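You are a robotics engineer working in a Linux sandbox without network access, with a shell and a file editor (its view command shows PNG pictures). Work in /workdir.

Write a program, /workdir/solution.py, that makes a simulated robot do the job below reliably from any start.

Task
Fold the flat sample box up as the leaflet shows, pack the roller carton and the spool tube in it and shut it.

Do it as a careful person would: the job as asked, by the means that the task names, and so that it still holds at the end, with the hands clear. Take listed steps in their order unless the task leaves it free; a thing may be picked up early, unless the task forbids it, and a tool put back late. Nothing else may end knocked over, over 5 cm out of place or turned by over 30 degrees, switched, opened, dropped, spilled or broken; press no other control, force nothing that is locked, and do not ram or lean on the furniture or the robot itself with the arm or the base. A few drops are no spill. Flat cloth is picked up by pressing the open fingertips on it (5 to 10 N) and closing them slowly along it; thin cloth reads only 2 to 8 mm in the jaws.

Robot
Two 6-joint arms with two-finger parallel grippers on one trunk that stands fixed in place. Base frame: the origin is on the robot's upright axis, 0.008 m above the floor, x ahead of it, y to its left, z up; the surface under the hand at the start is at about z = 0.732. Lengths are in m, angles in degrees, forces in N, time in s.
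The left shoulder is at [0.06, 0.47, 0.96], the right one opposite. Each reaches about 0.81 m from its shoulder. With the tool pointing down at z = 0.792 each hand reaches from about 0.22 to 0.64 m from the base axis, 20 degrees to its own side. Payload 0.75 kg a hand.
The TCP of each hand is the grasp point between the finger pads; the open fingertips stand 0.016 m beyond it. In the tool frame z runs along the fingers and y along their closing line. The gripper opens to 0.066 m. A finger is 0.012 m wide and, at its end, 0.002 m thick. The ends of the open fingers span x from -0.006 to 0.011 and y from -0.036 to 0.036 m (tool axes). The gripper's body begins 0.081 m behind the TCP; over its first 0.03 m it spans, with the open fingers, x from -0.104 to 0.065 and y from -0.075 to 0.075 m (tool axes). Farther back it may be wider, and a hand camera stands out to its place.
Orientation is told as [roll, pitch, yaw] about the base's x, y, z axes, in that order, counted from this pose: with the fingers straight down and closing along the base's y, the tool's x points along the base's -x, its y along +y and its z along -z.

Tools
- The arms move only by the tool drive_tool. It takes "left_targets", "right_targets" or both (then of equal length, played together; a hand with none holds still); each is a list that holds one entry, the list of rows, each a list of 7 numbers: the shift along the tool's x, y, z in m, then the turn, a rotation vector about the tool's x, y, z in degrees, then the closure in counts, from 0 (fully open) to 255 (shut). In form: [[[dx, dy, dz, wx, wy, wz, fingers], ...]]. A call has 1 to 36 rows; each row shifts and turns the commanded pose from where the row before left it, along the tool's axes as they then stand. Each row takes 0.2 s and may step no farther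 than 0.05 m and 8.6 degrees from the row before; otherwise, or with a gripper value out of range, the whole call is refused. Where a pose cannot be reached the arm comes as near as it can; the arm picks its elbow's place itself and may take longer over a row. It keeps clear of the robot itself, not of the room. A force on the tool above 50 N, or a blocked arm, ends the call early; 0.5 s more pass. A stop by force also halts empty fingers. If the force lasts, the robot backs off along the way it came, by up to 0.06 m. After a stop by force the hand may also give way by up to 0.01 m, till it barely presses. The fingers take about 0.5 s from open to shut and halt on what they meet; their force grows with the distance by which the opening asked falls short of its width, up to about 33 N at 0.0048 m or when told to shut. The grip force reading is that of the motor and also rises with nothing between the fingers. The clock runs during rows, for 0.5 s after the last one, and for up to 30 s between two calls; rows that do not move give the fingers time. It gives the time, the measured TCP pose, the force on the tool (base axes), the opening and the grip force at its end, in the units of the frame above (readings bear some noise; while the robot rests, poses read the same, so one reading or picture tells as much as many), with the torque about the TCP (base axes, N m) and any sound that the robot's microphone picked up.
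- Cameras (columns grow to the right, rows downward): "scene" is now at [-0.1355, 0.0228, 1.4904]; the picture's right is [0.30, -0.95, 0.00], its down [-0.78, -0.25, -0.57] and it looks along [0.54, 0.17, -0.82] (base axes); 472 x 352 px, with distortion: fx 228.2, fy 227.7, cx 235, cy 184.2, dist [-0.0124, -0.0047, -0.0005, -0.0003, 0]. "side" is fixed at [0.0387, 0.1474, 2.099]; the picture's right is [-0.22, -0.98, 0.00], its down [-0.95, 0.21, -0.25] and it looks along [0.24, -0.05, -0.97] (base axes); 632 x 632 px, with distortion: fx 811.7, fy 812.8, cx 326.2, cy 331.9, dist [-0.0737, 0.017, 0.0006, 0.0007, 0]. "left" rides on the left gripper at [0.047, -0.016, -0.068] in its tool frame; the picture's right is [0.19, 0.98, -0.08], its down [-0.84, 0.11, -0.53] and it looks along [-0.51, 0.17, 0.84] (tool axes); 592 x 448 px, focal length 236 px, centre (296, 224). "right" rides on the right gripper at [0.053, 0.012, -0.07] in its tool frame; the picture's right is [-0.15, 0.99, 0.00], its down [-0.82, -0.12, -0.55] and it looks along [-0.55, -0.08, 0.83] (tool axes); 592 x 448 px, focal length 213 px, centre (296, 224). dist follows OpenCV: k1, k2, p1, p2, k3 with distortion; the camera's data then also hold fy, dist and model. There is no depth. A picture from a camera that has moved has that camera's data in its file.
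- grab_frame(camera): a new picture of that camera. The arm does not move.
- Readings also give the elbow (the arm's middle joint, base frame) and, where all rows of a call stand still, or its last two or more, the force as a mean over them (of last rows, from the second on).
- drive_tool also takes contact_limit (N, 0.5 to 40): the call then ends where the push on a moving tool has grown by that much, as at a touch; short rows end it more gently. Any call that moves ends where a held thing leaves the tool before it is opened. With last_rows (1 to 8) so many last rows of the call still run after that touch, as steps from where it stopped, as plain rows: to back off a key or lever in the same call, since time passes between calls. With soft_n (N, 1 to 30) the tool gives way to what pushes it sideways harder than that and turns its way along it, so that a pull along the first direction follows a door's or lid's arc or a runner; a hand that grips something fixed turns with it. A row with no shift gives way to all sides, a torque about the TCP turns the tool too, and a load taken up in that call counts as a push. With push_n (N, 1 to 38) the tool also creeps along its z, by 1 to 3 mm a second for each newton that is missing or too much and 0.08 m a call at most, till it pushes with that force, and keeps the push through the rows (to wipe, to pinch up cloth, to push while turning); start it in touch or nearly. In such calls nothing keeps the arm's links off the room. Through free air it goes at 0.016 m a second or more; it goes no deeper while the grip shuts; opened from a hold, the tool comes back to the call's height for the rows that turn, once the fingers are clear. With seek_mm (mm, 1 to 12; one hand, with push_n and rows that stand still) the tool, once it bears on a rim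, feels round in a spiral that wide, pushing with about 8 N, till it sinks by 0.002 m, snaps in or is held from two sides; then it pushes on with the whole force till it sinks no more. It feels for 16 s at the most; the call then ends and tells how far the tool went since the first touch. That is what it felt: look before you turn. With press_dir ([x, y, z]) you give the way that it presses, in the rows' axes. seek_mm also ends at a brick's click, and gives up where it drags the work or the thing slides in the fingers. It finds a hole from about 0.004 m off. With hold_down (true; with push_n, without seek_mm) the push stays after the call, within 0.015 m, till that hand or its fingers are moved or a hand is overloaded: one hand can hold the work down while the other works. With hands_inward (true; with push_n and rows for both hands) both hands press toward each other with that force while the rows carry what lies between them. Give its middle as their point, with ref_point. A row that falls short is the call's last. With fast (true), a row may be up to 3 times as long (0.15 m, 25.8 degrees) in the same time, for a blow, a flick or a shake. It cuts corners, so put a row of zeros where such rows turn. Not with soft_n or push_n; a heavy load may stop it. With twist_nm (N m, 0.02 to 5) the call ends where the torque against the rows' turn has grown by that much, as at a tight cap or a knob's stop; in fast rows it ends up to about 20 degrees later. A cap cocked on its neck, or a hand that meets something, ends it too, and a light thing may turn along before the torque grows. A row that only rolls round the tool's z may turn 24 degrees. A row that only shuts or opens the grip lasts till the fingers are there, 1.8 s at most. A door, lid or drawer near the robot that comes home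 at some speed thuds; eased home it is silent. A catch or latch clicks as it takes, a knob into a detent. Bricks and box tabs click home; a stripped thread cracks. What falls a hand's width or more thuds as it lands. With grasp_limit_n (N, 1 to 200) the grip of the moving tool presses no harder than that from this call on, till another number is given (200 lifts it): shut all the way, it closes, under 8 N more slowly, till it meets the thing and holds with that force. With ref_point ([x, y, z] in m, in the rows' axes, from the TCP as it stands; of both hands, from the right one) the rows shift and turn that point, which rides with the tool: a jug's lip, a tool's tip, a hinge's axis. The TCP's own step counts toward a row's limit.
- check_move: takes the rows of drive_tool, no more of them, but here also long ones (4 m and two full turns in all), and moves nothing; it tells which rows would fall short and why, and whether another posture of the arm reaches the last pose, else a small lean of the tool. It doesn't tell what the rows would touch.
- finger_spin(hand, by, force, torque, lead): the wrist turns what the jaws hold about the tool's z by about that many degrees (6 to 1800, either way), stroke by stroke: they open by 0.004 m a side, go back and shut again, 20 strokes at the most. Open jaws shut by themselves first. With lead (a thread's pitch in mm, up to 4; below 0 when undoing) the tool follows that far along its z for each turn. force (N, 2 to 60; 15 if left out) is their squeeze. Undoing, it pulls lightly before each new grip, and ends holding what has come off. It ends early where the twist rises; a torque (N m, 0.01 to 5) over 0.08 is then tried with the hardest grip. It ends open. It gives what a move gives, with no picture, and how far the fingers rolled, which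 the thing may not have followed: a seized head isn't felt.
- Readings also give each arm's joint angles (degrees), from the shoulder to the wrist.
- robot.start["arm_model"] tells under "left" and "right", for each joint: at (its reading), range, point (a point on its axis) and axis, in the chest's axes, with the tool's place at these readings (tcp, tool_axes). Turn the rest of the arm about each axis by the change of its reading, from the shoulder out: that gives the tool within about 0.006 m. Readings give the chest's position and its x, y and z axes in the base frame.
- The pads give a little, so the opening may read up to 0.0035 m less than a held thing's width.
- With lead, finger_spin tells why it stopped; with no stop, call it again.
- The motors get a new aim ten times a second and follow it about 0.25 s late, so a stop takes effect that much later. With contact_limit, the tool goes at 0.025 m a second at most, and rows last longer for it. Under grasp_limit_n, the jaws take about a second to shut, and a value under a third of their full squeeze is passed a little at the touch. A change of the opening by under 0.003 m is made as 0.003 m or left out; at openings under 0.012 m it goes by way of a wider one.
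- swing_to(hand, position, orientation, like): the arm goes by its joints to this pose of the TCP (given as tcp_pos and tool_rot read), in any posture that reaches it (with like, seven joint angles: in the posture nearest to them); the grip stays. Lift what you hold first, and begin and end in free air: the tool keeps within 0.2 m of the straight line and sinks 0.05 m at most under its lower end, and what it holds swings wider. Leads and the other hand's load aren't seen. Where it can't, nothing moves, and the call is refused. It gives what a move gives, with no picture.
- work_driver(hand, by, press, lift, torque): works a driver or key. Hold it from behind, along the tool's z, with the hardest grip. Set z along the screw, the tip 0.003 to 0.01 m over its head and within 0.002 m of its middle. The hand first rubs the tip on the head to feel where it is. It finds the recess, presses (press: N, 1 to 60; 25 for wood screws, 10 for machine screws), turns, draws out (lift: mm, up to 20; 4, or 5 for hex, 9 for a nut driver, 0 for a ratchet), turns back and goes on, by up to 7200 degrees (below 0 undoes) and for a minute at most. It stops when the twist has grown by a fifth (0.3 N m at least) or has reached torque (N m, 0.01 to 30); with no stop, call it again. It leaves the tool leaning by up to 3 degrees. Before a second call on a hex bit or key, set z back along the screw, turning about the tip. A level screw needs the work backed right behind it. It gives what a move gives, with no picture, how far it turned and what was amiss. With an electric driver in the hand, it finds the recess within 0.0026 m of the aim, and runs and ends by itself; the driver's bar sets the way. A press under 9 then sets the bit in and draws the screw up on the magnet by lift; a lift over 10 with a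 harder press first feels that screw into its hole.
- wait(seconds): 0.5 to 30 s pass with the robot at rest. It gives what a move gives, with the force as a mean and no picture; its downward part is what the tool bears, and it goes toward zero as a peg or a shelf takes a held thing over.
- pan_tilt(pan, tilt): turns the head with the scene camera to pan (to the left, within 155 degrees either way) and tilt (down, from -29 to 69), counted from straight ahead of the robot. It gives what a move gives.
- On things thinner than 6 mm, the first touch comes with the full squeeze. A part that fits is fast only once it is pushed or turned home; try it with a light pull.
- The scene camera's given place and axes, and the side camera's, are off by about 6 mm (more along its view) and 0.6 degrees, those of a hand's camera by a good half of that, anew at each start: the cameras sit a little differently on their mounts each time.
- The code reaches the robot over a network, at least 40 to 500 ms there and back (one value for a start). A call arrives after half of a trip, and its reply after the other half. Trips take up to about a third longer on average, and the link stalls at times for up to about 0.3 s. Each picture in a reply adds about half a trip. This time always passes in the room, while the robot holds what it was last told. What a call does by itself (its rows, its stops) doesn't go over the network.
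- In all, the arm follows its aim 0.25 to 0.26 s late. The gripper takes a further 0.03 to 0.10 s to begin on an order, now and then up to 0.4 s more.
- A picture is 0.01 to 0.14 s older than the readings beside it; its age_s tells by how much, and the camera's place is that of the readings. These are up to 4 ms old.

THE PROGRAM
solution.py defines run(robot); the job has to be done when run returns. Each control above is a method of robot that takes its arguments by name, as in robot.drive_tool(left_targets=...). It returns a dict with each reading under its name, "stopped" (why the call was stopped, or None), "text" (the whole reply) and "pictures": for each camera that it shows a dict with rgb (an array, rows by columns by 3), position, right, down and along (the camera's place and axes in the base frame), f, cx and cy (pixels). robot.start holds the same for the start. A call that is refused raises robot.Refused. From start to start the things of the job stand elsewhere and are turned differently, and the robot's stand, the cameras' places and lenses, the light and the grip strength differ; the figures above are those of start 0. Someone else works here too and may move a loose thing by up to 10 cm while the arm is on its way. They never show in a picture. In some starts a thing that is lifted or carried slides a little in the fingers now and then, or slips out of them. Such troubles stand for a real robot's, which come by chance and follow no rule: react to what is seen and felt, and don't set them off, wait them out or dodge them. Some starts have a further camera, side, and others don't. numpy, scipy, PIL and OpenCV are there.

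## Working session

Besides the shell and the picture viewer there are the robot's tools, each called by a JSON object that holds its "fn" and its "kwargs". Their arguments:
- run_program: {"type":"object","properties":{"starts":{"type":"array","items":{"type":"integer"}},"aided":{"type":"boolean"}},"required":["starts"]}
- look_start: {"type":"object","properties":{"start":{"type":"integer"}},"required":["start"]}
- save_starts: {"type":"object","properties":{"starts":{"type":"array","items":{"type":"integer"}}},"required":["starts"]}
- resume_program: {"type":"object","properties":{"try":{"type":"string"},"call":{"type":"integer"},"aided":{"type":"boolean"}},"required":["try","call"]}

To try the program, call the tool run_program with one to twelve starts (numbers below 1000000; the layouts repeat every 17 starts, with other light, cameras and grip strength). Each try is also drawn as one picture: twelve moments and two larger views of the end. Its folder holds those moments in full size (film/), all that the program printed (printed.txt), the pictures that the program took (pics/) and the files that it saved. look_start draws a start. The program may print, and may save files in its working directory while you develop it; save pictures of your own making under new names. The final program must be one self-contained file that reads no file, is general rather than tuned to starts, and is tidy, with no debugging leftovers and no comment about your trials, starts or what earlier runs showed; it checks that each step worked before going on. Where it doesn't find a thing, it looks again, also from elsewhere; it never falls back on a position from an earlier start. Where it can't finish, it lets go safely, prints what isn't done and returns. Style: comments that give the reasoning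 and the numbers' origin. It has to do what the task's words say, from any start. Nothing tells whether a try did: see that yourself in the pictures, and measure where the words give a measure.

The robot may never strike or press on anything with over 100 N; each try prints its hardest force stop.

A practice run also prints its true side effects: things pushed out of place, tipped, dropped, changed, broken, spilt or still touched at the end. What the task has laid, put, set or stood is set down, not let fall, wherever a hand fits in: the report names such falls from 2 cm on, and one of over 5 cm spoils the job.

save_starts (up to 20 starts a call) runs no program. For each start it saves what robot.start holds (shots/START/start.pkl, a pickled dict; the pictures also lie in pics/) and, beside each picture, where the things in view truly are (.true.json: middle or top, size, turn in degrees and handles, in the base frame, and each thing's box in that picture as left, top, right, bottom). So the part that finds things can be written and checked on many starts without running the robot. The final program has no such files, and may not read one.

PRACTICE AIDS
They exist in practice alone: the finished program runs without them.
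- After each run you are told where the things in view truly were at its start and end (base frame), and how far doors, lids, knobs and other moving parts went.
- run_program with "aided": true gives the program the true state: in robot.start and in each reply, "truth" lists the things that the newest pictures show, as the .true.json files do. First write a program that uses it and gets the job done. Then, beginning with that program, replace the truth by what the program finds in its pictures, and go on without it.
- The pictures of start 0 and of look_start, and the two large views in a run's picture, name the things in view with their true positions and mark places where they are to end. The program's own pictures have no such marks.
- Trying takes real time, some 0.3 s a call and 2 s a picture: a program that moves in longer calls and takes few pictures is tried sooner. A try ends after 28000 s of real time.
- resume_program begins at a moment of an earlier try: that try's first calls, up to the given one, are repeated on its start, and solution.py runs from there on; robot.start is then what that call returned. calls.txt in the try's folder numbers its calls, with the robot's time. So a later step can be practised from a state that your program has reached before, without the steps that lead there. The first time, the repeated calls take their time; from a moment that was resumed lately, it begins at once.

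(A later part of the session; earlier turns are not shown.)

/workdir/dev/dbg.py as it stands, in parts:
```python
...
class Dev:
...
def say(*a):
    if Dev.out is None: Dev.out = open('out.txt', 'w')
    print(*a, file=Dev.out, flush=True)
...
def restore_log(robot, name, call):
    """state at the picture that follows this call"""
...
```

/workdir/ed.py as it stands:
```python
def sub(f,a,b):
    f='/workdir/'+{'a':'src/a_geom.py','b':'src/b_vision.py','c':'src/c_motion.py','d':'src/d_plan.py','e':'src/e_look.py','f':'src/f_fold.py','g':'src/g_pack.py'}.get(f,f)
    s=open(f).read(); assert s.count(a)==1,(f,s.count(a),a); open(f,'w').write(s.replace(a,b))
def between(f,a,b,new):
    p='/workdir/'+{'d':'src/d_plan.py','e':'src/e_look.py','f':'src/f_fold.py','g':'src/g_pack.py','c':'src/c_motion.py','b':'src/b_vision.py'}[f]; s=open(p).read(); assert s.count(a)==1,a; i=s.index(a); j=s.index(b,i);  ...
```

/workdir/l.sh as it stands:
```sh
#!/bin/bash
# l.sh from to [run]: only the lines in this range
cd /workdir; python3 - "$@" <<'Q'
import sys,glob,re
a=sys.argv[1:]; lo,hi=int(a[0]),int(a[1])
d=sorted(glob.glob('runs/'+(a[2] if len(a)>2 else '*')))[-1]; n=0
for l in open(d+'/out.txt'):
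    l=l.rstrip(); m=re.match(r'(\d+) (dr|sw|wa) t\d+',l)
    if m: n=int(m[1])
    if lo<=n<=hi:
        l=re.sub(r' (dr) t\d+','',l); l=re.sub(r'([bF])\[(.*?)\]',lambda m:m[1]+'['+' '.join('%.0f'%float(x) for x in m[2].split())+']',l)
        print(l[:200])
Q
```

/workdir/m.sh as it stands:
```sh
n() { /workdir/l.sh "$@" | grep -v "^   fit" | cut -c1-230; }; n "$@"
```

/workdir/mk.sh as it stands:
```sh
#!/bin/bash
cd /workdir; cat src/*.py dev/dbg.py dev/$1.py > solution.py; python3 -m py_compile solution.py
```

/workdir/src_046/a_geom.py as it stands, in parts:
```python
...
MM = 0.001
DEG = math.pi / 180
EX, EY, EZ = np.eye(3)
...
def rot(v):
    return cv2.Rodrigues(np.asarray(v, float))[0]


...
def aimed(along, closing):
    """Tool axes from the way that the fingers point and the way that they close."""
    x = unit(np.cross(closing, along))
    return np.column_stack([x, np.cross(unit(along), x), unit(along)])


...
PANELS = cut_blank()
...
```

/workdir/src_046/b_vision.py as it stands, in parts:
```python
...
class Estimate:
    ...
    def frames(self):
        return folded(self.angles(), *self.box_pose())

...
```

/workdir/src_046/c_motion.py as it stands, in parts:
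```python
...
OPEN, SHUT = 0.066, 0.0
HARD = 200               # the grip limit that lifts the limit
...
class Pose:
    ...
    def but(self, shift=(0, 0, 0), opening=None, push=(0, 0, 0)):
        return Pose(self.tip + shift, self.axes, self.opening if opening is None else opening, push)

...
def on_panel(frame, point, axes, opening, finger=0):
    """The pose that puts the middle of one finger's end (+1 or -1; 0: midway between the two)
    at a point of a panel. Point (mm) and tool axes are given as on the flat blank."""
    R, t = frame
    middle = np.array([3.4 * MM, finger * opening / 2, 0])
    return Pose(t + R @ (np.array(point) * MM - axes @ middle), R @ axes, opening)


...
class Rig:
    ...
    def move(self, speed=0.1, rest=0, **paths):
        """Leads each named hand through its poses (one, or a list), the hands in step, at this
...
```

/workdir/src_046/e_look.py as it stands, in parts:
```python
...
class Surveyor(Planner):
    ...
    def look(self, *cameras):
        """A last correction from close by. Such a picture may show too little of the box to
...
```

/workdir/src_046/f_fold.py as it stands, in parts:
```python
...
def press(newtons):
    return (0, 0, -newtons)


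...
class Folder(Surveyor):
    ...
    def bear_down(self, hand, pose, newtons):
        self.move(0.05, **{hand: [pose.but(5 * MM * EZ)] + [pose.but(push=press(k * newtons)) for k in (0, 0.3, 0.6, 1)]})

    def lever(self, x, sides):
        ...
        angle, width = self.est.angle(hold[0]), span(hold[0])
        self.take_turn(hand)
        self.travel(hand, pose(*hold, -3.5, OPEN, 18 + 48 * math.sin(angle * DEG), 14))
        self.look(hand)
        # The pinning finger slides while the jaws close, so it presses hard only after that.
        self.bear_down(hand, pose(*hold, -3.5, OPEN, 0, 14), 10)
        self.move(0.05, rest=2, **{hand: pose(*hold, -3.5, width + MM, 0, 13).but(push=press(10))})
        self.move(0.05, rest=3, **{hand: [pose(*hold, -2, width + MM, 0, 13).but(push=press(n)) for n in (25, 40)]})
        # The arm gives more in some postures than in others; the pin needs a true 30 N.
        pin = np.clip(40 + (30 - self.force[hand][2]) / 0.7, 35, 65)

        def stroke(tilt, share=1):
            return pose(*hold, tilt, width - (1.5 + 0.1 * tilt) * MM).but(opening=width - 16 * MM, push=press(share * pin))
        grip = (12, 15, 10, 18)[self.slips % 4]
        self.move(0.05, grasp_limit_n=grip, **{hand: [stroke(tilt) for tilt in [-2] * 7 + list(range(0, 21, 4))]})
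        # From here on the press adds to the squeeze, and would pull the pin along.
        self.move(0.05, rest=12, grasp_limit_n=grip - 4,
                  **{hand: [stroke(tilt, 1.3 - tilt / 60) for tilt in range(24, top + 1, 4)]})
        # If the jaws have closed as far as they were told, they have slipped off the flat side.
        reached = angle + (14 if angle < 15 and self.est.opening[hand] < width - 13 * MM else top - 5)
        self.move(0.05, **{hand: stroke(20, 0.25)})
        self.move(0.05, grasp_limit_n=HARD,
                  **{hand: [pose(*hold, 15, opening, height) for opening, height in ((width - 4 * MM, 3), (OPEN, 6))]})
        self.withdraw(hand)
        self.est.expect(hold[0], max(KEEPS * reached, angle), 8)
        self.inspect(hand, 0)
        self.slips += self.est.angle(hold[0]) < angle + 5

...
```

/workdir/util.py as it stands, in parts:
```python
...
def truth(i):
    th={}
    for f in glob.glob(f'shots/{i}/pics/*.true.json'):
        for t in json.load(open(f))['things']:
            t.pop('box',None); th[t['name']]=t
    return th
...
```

View /workdir/v/a.png

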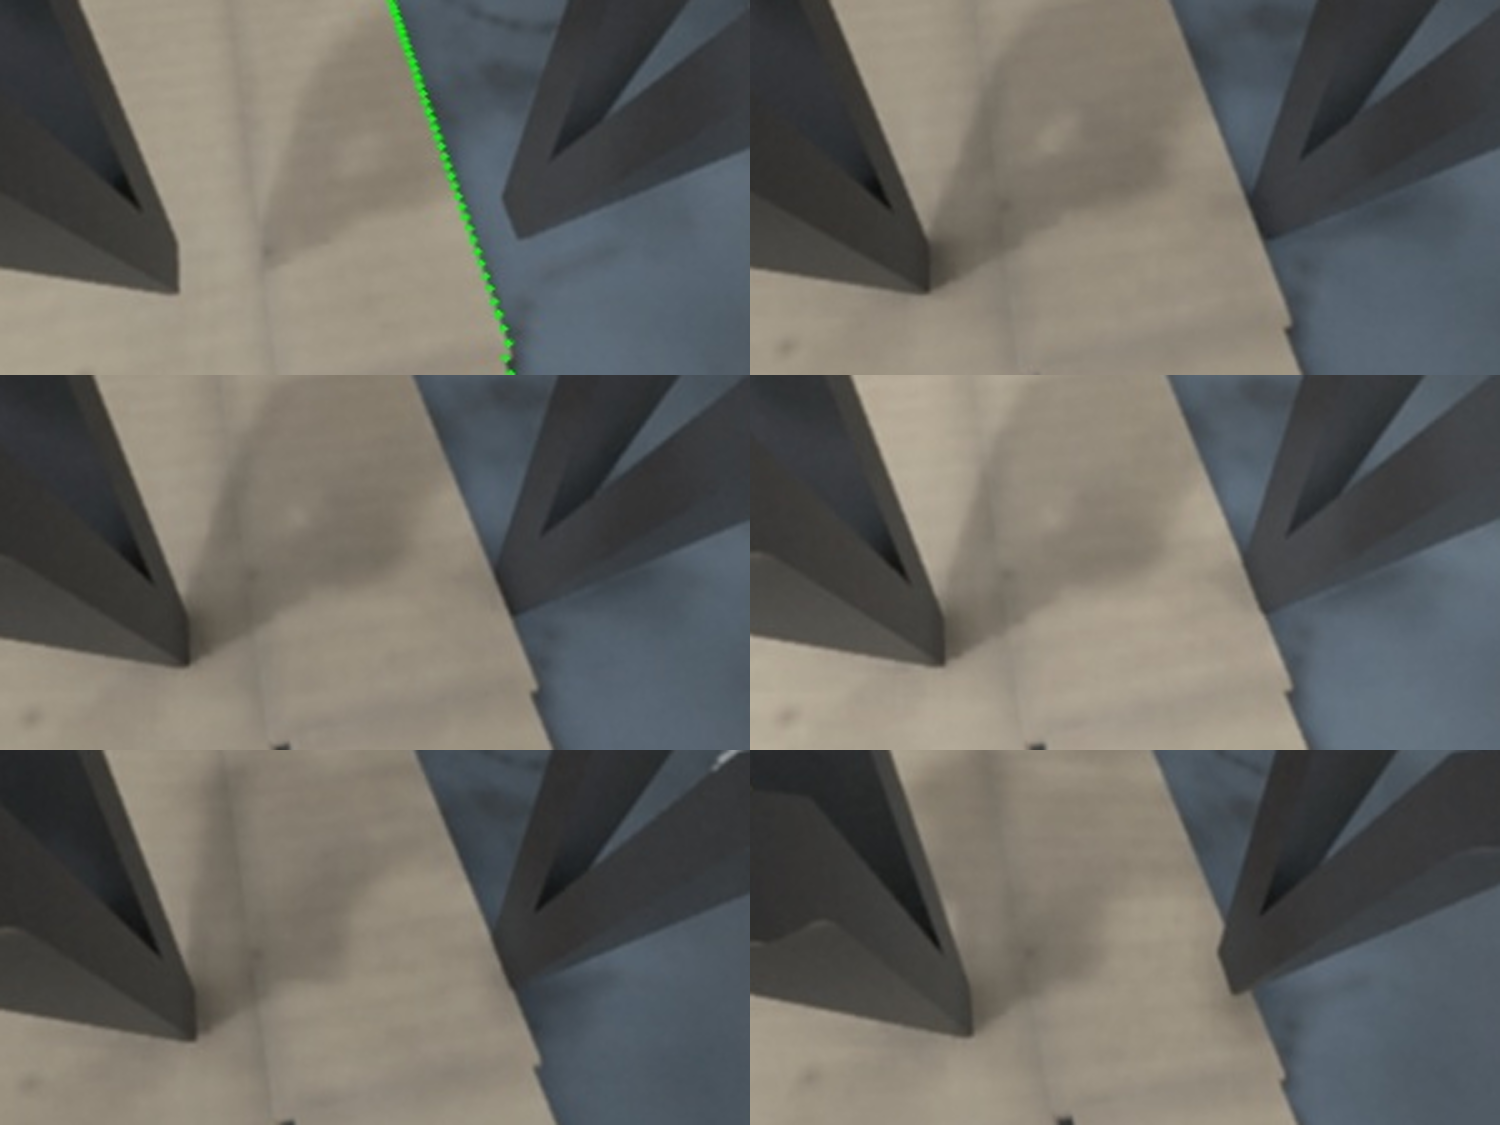

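```bash
cd /workdir && cat > dev/e20.py <<'E'
Dev.more = True
VAR = [(18,-2,1),(25,-2,1.3),(12,-3.2,1),(18,-3.2,1.2)]
def run(robot):
    job = restore_log(robot, '046_start13', 409); self = job; hand = 'right'
    def pose(side, flip, along, lean, tilt, width, height=0, inset=12):
        _, at, out, _ = PANELS[side]
        hinge = np.cross(out, EZ)
        axes = rot(tilt * DEG * hinge) @ rot(lean * DEG * out) @ aimed(-EZ, flip * out)
        height += 1.5 + 5 * abs(math.sin(lean * DEG))
        return on_panel(self.est.frames()["bottom"], at / MM - inset * out + along * hinge + height * EZ, axes, width, -flip)
    hold = ('side+', -1, 50, 0); width = 0.060
    try:
      for G,t0,k in VAR:
        say('VARIANT',G,t0,k)
        self.look(hand)
        self.bear_down(hand, pose(*hold, -3.5, OPEN, 0, 14), 10)
        self.move(0.05, rest=2, **{hand: pose(*hold, -3.5, width + MM, 0, 13).but(push=press(10))})
        self.move(0.05, rest=3, **{hand: [pose(*hold, t0, width + MM, 0, 13).but(push=press(n)) for n in (25, 40)]})
        pin = k*np.clip(40 + (30 - self.force[hand][2]) / 0.7, 35, 65)
        def stroke(tilt, share=1):
            return pose(*hold, tilt, width - (1.5 + 0.1 * tilt) * MM).but(opening=width - 16 * MM, push=press(share * pin))
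        self.move(0.05, grasp_limit_n=G, **{hand: [stroke(t0)] * 7})
        for tilt in (4, 8, 10, 12, 14, 17, 20, 24):
            self.move(0.05, grasp_limit_n=G, **{hand: [stroke(tilt)]})
            if self.est.opening[hand] < 0.05: break
        else: break
        self.move(0.05, grasp_limit_n=HARD, **{hand: [pose(*hold, 10, opening, height) for opening, height in ((width - 4 * MM, 3), (OPEN, 6))]+[pose(*hold,-3.5,OPEN,18,14)]})
    finally: pickle.dump(Dev.log, open('log.pkl', 'wb'))
E
./mk.sh e20
```

```text
(no output)
```

{"fn": "resume_program", "kwargs": {"try": "046_start13", "call": 409, "aided": true}}

```text
start 13: the program ran to its end; ended at 832 s after 26 calls; force stops 0; side effects: sample box is still touched; sample box left side is still touched; picture: runs/048_start13/film.png
truly, at the start (base frame, m): flat sample box middle [0.42, -0.037, 0.735], turned 148.0 degrees; roller carton middle [0.435, 0.181, 0.744], turned 43.0 degrees; flat sample box inside top [0.419, -0.038, 0.737], turned 148.0 degrees; spool tube middle [0.6, 0.228, 0.745], turned 26.0 degrees; flat sample box back wall middle [0.367, -0.12, 0.735], turned to -0.0 degrees (shut 90.0, open 0.0); flat sample box right back ear middle [0.274, -0.061, 0.735], turned to 0.0 degrees (shut 90.0, open 0.0); flat sample box lid middle [0.318, -0.199, 0.735], turned to 0.0 degrees (shut 90.0, open 0.0); flat sample box right lid wing middle [0.231, -0.148, 0.735], turned to 0.0 degrees (shut 90.0, open 0.0); flat sample box right side middle [0.326, 0.022, 0.735], turned to 0.0 degrees (shut 90.0, open 0.0); flat sample box left back ear middle [0.461, -0.178, 0.735], turned to 0.0 degrees (shut 90.0, open 0.0); flat sample box left lid wing middle [0.401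, -0.254, 0.735], turned to 0.0 degrees (shut 90.0, open 0.0); flat sample box right front ear middle [0.379, 0.107, 0.735], turned to -0.0 degrees (shut 90.0, open 0.0); flat sample box lid flap middle [0.271, -0.274, 0.735], turned to 0.0 degrees (shut 90.0, open 0.0); flat sample box left side middle [0.513, -0.095, 0.735], turned to 0.0 degrees (shut 90.0, open 0.0); flat sample box inner wall middle [0.501, 0.093, 0.735], turned to 0.0 degrees (shut 90.0, open 0.0); flat sample box front wall middle [0.472, 0.047, 0.735], turned to -0.0 degrees (shut 90.0, open 0.0)
truly, at the end (base frame, m): flat sample box middle [0.364, -0.023, 0.735], turned 166.0 degrees; roller carton middle [0.435, 0.322, 0.744], turned 0.0 degrees; flat sample box inside top [0.363, -0.025, 0.737], turned 166.0 degrees; spool tube middle [0.6, 0.228, 0.745], turned 26.0 degrees; flat sample box left side middle [0.468, -0.05, 0.747], turned to 30.1 degrees (shut 90.0, open 0.0); flat sample box left back ear middle [0.443, -0.144, 0.747], turned to 0.3 degrees (shut 90.0, open 0.0); flat sample box back wall middle [0.339, -0.118, 0.735], turned to 0.0 degrees (shut 90.0, open 0.0); flat sample box left lid wing middle [0.412, -0.236, 0.735], turned to 0.4 degrees (shut 90.0, open 0.0); flat sample box left front ear middle [0.493, 0.047, 0.747], turned to 0.2 degrees (shut 90.0, open 0.0); flat sample box lid middle [0.316, -0.208, 0.735], turned to -0.0 degrees (shut 90.0, open 0.0); flat sample box front wall middle [0.388, 0.072, 0.735], turned to 0.2 degrees (shut 90.0, open 0.0); flat sample box right side middle [0.274, 0.0, 0.759], turned to 75.4 degrees (shut 90.0, open 0.0); flat sample box right back ear middle [0.25, -0.094, 0.758], turned to 0.0 degrees (shut 90.0, open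 0.0); flat sample box wall top middle [0.395, 0.099, 0.735], turned to -0.0 degrees (shut 90.0, open 0.0); flat sample box inner wall middle [0.402, 0.125, 0.735], turned to -0.0 degrees (shut 90.0, open 0.0); flat sample box right front ear middle [0.299, 0.097, 0.758], turned to 0.0 degrees (shut 90.0, open 0.0)
truly, parts that move: flat sample box back wall turns from 90 (shut) to 0 (open) degrees: -0 at the start, -0 to -0 on the way, 0 at the end; flat sample box right back ear turns from 90 (shut) to 0 (open) degrees: 0 at the start, 0 to 0 on the way, 0 at the end; flat sample box lid turns from 90 (shut) to 0 (open) degrees: 0 at the start, -0.1 to 0 on the way, -0 at the end; flat sample box right lid wing turns from 90 (shut) to 0 (open) degrees: 0 at the start, 0 to 0 on the way, 0 at the end; flat sample box right side turns from 90 (shut) to 0 (open) degrees: 0 at the start, 0 to 75.6 on the way, 75.4 at the end; flat sample box left back ear turns from 90 (shut) to 0 (open) degrees: 0 at the start, 0 to 0.3 on the way, 0.3 at the end; flat sample box left lid wing turns from 90 (shut) to 0 (open) degrees: 0 at the start, 0 to 0.4 on the way, 0.4 at the end; flat sample box right front ear turns from 90 (shut) to 0 (open) degrees: -0 at the start, -0 to -0 on the way, 0 at the end
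```

```bash
cd /workdir && ./m.sh 0 999
```

```text
VARIANT 18 -2 1
411 R b[105 -47 -0] e[-0.2 -0.1 0.3] F[-5 -7 11] w64.1 T[0.7 -3.4 -0.7] g0 box [367 -23 735] -13 t0 side-=76
412 R b[106 -47 -0] e[1.9 -0.5 0.0] F[4 7 3] w61.2 T[-0.6 -1.1 0.3] g0
413 R b[106 -48 -0] e[1.5 -1.5 -0.8] F[5 6 15] w60.6 T[1.1 4.6 -1.3] g0
414 R b[105 -48 -0] e[0.8 -1.7 -0.7] F[6 8 29] w58.3 T[0.5 8.8 -1.1] g16
415 R b[104 -48 2] e[0.9 -1.9 -1.4] F[8 9 30] w58.3 T[0.5 9.6 1.3] g17  side+=7
416 R b[104 -48 4] e[1.2 -1.9 -1.5] F[8 10 29] w58.0 T[-0.3 9.3 1.7] g15  side+=11
417 R b[104 -49 5] e[0.9 -2.5 -1.2] F[8 9 31] w57.7 T[-2.2 9.0 1.3] g16
418 R b[104 -49 6] e[1.0 -2.5 -1.7] F[9 10 30] w57.7 T[-2.1 9.3 1.2] g16  side+=15
419 R b[103 -50 7] e[0.9 -2.9 -1.5] F[9 9 31] w57.4 T[-1.9 9.3 1.0] g16  side+=18
420 R b[102 -50 8] e[0.6 -3.1 -1.5] F[0 5 35] w56.8 T[-2.1 18.1 0.4] g9
421 R b[96 -50 8] e[-5.2 -3.1 -3.6] F[7 6 34] w43.5 T[-2.5 6.2 0.6] g0  side+=3
422 R b[106 -47 18] e[0.6 -0.1 1.0] F[-3 -5 2] w66.1 T[0.3 -0.7 0.6] g0
VARIANT 25 -2 1.3
424 R b[106 -46 -1] e[0.2 0.2 -0.5] F[1 2 12] w65.8 T[-1.1 -2.6 -0.3] g0
425 R b[106 -47 -1] e[2.4 -0.3 -0.8] F[4 5 1] w60.9 T[0.4 -1.3 0.2] g0
426 R b[106 -48 -1] e[1.5 -1.6 -1.6] F[3 4 14] w60.3 T[1.8 3.5 -1.4] g0
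427 R b[105 -49 -1] e[1.3 -2.0 -1.5] F[4 5 41] w56.3 T[1.6 10.4 -0.9] g23
428 R b[105 -49 1] e[1.6 -2.0 -2.2] F[9 11 42] w56.0 T[-1.7 12.7 1.5] g22  side+=9
429 R b[105 -49 3] e[1.6 -2.5 -2.4] F[10 11 43] w56.0 T[-2.5 12.1 2.1] g21 box [364 -23 735] -14 t0 side+=13
430 R b[104 -49 4] e[1.7 -2.5 -2.3] F[10 11 43] w55.7 T[-3.1 12.3 2.2] g20  side+=16
431 R b[104 -49 5] e[1.6 -2.8 -2.6] F[10 12 43] w55.7 T[-3.5 11.8 2.5] g20
432 R b[104 -50 6] e[1.4 -3.0 -2.6] F[12 11 43] w55.4 T[-3.7 11.5 3.0] g20  side+=19
433 R b[103 -50 7] e[1.3 -3.3 -2.5] F[12 11 44] w55.1 T[-2.8 11.3 3.2] g19  side+=23
434 R b[102 -50 9] e[1.4 -3.4 -2.5] F[11 9 47] w54.8 T[-3.4 10.3 3.4] g26  side+=26
435 R b[102 -50 10] e[1.5 -3.7 -2.9] F[12 12 48] w54.5 T[-4.3 9.8 3.7] g25  side+=30
```

```bash
cd /workdir && python3 - <<'E'
from ed import *
between('f','''        # The arm gives more in some postures than in others; the pin needs a true 30 N.''','''        # If the jaws have closed as far''','''        # The edge is lifted by friction, so a stiff crease needs a hard squeeze, and the pin must
        # stand that. The arm gives more in some postures than in others, hence the force reading.
        grip, pin = ((15, 32), (21, 37), (26, 40), (11, 30))[self.slips % 4]

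        def stroke(tilt, newtons):
            return pose(*hold, tilt, width - (1.5 + 0.1 * tilt) * MM).but(
                opening=width - 16 * MM, push=press(40 + (newtons - bearing) / 0.7))
        bearing = np.clip(self.force[hand][2], 13, 33)
        self.move(0.05, grasp_limit_n=grip, **{hand: [stroke(tilt, pin) for tilt in [-2.5] * 7 + list(range(0, 21, 4))]})
        # From here on the press adds to the squeeze, and would pull the pin along.
        self.move(0.05, rest=12, grasp_limit_n=0.7 * grip, **{hand: [stroke(tilt, 44 - 0.7 * tilt) for tilt in range(24, top + 1, 4)]})
''')
sub('f','''        self.move(0.05, **{hand: stroke(20, 0.25)})''','''        self.move(0.05, **{hand: stroke(20, 0).but(push=press(14))})''')
E
./l.sh 18 58 046_start11 | cut -c1-200
```

```text
18 wa t30
CHECKPOINT 1 046_start11 18 t30
STEP 1 clear the room that the blank needs
  plan carry the spool tube left (-1, 0, 0, 0) 1 3.142 |  0s
19 L b[-95 254 95] e[0.3 -2.4 0.3] F[-2 3 0] w48.0
  item 20 spool left 1.0107635565748698 0.98 1.01 [3.7 7.5] -1
21 L b[-95 252 34] e[-1.2 -1.9 1.8] F[0 -0 1] w48.0
  item 22 spool left 1.0003998840410995 0.95 1.00 [3.7 7.5] -1
23 L b[-94 252 6] e[-0.5 -1.7 1.0] F[0 -0 1] w48.0
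24 L b[-95 254 4] e[-1.2 0.2 -0.8] F[-0 0 1] w23.8
25 L b[-95 255 33] e[-1.3 0.6 -3.7] F[0 -1 -4] w23.8
26 L b[-85 477 34] e[-0.0 1.3 -2.0] F[4 -2 -4] w23.8
27 L b[-84 477 5] e[1.2 0.6 0.6] F[-0 -1 0] w23.8
28 L b[-85 477 47] e[0.3 1.2 0.7] F[0 -1 -2] w33.8
29 L b[-175 634 240] e[-0.2 1.0 -1.4] F[2 -0 0] w65.5
  item 30 spool scene 1.0489976728956776 0.95 1.05 [-0.4 6.6] -0
  plan carry the roller carton left (1, 0, -22, 0) 1 0 | reach=11 1s
31 L b[95 246 97] e[-1.1 -1.9 0.7] F[-4 3 0] w65.5
  item 32 rolle left 1.0030243451768344 0.97 1.00 [3.8 6.7] -0
33 L b[125 237 42] e[0.3 0.2 1.4] F[-5 4 1] w65.5
  item 34 rolle left 1.0013893840310313 0.97 1.00 [4.0 7.2] 0
35 L b[126 239 12] e[1.0 1.7 -0.7] F[-4 3 1] w65.5
36 L b[128 237 14] e[2.4 -0.3 1.6] F[-2 2 4] w15.5
MISHAP 36 the roller carton is not in the fingers @ make_room>set_aside>carry
37 L b[101 247 77] e[0.8 0.7 -0.3] F[5 -4 -2] w39.5
38 sw t77 L b[97 252 128] e[-3.7 5.2 50.3] F[2 -0 -2] w39.5
39 sw t80 L b[-173 633 238] e[-273.8 386.5 79.7] F[2 -0 -0] w39.5
40 L b[-35 108 240] e[-1.5 -0.3 2.0] F[-3 2 -0] w65.8
   fit left 0.89 [6.3 8.0 -1.8] -0.2
   fit scene 0.91 [6.1 8.1 -1.6] -0.1
   fit left 0.88 [6.3 7.9 -1.8] -0.2
   fit scene 0.91 [6.3 8.1 -1.6] -0.2
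   fit left 0.87 [6.1 7.3 -1.7] -0.1 front=9(-0)
   fit scene 0.88 [6.0 7.9 -1.2] -0.1 front=7(-0)
   fit left 0.78 [6.3 8.0 -1.8] -0.2 front=17(-0)
   fit scene 0.80 [6.2 8.6 -1.1] -0.1 front=16(-0)
  plan carry the roller carton left (1, 37, 0, 22) 0 0 | reach=9 1s
43 L b[125 317 75] e[-0.1 1.6 -1.7] F[1 -0 1] w65.8
  item 44 rolle left 1.0030168229462308 0.97 1.00 [5.6 8.3] -1
  plan carry the roller carton left (-1, 15, -22, 0) 3 0 | reach=7 2s
45 L b[121 258 98] e[2.5 -1.1 3.0] F[5 -2 -2] w65.8
  item 46 rolle left 1.0078326471285202 0.97 1.01 [4.8 8.8] 0
47 L b[140 227 45] e[0.0 1.2 1.8] F[-6 4 1] w65.8
  item 48 rolle left 0.998258086220109 0.97 1.00 [4.7 8.6] -1
49 L b[140 225 17] e[0.6 -1.2 1.9] F[-3 2 2] w65.8
50 L b[142 222 18] e[1.9 -4.0 3.7] F[-1 1 2] w0.0
MISHAP 50 the roller carton is not in the fingers @ make_room>set_aside>carry
51 L b[121 250 76] e[-1.5 -1.8 -1.6] F[7 -4 -2] w24.0
52 sw t116 L b[116 253 127] e[-6.5 1.3 49.4] F[1 -1 -1] w24.0
53 sw t119 L b[-172 632 238] e[-294.8 380.2 79.0] F[3 -1 0] w24.0
54 L b[-34 105 241] e[-0.6 -2.5 3.7] F[-4 5 -1] w66.0
   fit left 0.88 [6.1 8.5 -1.6] -0.2
   fit scene 0.91 [6.0 8.2 -1.7] -0.1
   fit left 0.88 [6.1 8.5 -1.6] -0.2
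   fit scene 0.91 [6.2 8.2 -1.7] -0.2
   fit left 0.86 [5.9 7.7 -1.6] -0.1 front=9(-0)
   fit scene 0.86 [5.9 8.1 -1.5] -0.1 front=7(-0)
   fit left 0.77 [6.1 8.5 -1.7] -0.2 front=18(-0)
   fit scene 0.79 [6.1 8.8 -1.3] -0.1 front=17(-0)
  plan carry the roller carton left (-1, 30, 0, 0) 0 0 | reach=11 0s
57 L b[104 243 84] e[-0.9 1.1 -2.9] F[5 -4 -2] w66.0
  item 58 rolle left 1.0013578853558824 0.95 1.00 [3.0 9.2] 1
  plan carry the roller carton right (-1, -45, -12, -22) 41 0 | reach=-41 wrist=11 bench=13 card=8 1s
MISHAP 58 there is no room to carry the roller carton @ make_room>set_aside>carry>choose
EXC ^^^^^^^^^
SystemError: mishap
```

{"fn": "save_starts", "kwargs": {"starts": [17,19,22,28,45,107,1002,50011]}}

```text
shots/17: start.pkl, pics/000_scene.true.json, pics/000_right.true.json, pics/000_left.true.json, pics/000_side.true.json
shots/19: start.pkl, pics/000_scene.true.json, pics/000_right.true.json, pics/000_left.true.json, pics/000_side.true.json
shots/22: start.pkl, pics/000_scene.true.json, pics/000_right.true.json, pics/000_left.true.json, pics/000_side.true.json
shots/28: start.pkl, pics/000_scene.true.json, pics/000_right.true.json, pics/000_left.true.json, pics/000_side.true.json
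shots/45: start.pkl, pics/000_scene.true.json, pics/000_right.true.json, pics/000_left.true.json, pics/000_side.true.json
shots/107: start.pkl, pics/000_scene.true.json, pics/000_right.true.json, pics/000_left.true.json, pics/000_side.true.json
shots/1002: start.pkl, pics/000_scene.true.json, pics/000_right.true.json, pics/000_left.true.json, pics/000_side.true.json
shots/50011: start.pkl, pics/000_scene.true.json, pics/000_right.true.json, pics/000_left.true.json, pics/000_side.true.json
```

```bash
cd /workdir && python3 - <<'E'
from util import truth
import os
for i in (17, 19, 22, 28, 45, 107, 1002, 50011):
    for j in (i%17,i):
        T=truth(j); print(j, *[(n[:4],T[n]['centre'],T[n].get('yaw'),T[n].get('size')) for n in ('flat sample box','roller carton','spool tube','leaflet') if n in T], 'side' if any('side' in f for f in os.listdir('shots/%d/pics'%j)) else '')
E
```

```text
0 ('flat', [0.333, 0.059, 0.734], 159.0, [0.173, 0.148, 0.003]) ('roll', [0.438, 0.299, 0.742], -99.0, [0.09, 0.046, 0.02]) ('spoo', [0.359, 0.321, 0.743], -82.0, [0.12, 0.024, 0.022]) side
17 ('flat', [0.333, 0.059, 0.734], 159.0, [0.173, 0.148, 0.003]) ('roll', [0.438, 0.299, 0.742], -99.0, [0.09, 0.046, 0.02]) ('spoo', [0.359, 0.321, 0.743], -82.0, [0.12, 0.024, 0.022]) side
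2 ('flat', [0.258, -0.182, 0.736], 142.0, [0.173, 0.148, 0.003]) ('roll', [0.405, 0.094, 0.744], -62.0, [0.09, 0.046, 0.02]) ('spoo', [0.468, -0.046, 0.745], -165.0, [0.12, 0.024, 0.022]) ('leaf', [0.506, -0.478, 0.867], -134.0, [0.42, 0.193, 0.265]) side
19 ('flat', [0.258, -0.182, 0.736], 142.0, [0.173, 0.148, 0.003]) ('roll', [0.405, 0.094, 0.744], -62.0, [0.09, 0.046, 0.02]) ('spoo', [0.468, -0.046, 0.745], -165.0, [0.12, 0.024, 0.022]) ('leaf', [0.506, -0.478, 0.867], -134.0, [0.42, 0.193, 0.265]) side
5 ('flat', [0.332, -0.153, 0.734], 119.0, [0.173, 0.148, 0.003]) ('roll', [0.582, 0.022, 0.743], 58.0, [0.09, 0.046, 0.02]) ('spoo', [0.365, 0.123, 0.744], -128.0, [0.12, 0.024, 0.022]) ('leaf', [0.507, -0.358, 0.866], -133.0, [0.42, 0.193, 0.265]) side
22 ('flat', [0.332, -0.153, 0.734], 119.0, [0.173, 0.148, 0.003]) ('roll', [0.582, 0.022, 0.743], 58.0, [0.09, 0.046, 0.02]) ('spoo', [0.365, 0.123, 0.744], -128.0, [0.12, 0.024, 0.022]) ('leaf', [0.507, -0.358, 0.866], -133.0, [0.42, 0.193, 0.265]) side
11 ('flat', [0.424, -0.187, 0.741], 178.0, [0.173, 0.148, 0.003]) ('roll', [0.559, 0.043, 0.75], -113.0, [0.09, 0.046, 0.02]) ('spoo', [0.341, 0.074, 0.751], -58.0, [0.12, 0.024, 0.022]) ('leaf', [0.676, -0.291, 0.873], -101.0, [0.42, 0.193, 0.265]) side
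28 ('flat', [0.424, -0.187, 0.741], 178.0, [0.173, 0.148, 0.003]) ('roll', [0.559, 0.043, 0.75], -113.0, [0.09, 0.046, 0.02]) ('spoo', [0.341, 0.074, 0.751], -58.0, [0.12, 0.024, 0.022]) ('leaf', [0.676, -0.291, 0.873], -101.0, [0.42, 0.193, 0.265]) side
11 ('flat', [0.424, -0.187, 0.741], 178.0, [0.173, 0.148, 0.003]) ('roll', [0.559, 0.043, 0.75], -113.0, [0.09, 0.046, 0.02]) ('spoo', [0.341, 0.074, 0.751], -58.0, [0.12, 0.024, 0.022]) ('leaf', [0.676, -0.291, 0.873], -101.0, [0.42, 0.193, 0.265]) side
45 ('flat', [0.424, -0.187, 0.741], 178.0, [0.173, 0.148, 0.003]) ('roll', [0.559, 0.043, 0.75], -113.0, [0.09, 0.046, 0.02]) ('spoo', [0.341, 0.074, 0.751], -58.0, [0.12, 0.024, 0.022]) ('leaf', [0.676, -0.291, 0.873], -101.0, [0.42, 0.193, 0.265]) side
5 ('flat', [0.332, -0.153, 0.734], 119.0, [0.173, 0.148, 0.003]) ('roll', [0.582, 0.022, 0.743], 58.0, [0.09, 0.046, 0.02]) ('spoo', [0.365, 0.123, 0.744], -128.0, [0.12, 0.024, 0.022]) ('leaf', [0.507, -0.358, 0.866], -133.0, [0.42, 0.193, 0.265]) side
107 ('flat', [0.332, -0.153, 0.734], 119.0, [0.173, 0.148, 0.003]) ('roll', [0.582, 0.022, 0.743], 58.0, [0.09, 0.046, 0.02]) ('spoo', [0.365, 0.123, 0.744], -128.0, [0.12, 0.024, 0.022]) ('leaf', [0.507, -0.358, 0.866], -133.0, [0.42, 0.193, 0.265]) side
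16 ('flat', [0.368, -0.003, 0.751], -162.0, [0.173, 0.148, 0.003]) ('roll', [0.425, 0.213, 0.76], 137.0, [0.09, 0.046, 0.02]) ('spoo', [0.297, 0.218, 0.761], -178.0, [0.12, 0.024, 0.022]) side
1002 ('flat', [0.368, -0.003, 0.751], -162.0, [0.173, 0.148, 0.003]) ('roll', [0.425, 0.213, 0.76], 137.0, [0.09, 0.046, 0.02]) ('spoo', [0.297, 0.218, 0.761], -178.0, [0.12, 0.024, 0.022]) side
14 ('flat', [0.321, 0.046, 0.736], -170.0, [0.173, 0.148, 0.003]) ('roll', [0.463, 0.329, 0.744], 140.0, [0.09, 0.046, 0.02]) ('spoo', [0.254, 0.284, 0.745], -157.0, [0.12, 0.024, 0.022]) side
50011 ('flat', [0.321, 0.046, 0.736], -170.0, [0.173, 0.148, 0.003]) ('roll', [0.463, 0.329, 0.744], 140.0, [0.09, 0.046, 0.02]) ('spoo', [0.254, 0.283, 0.745], -157.0, [0.12, 0.024, 0.022]) side
```

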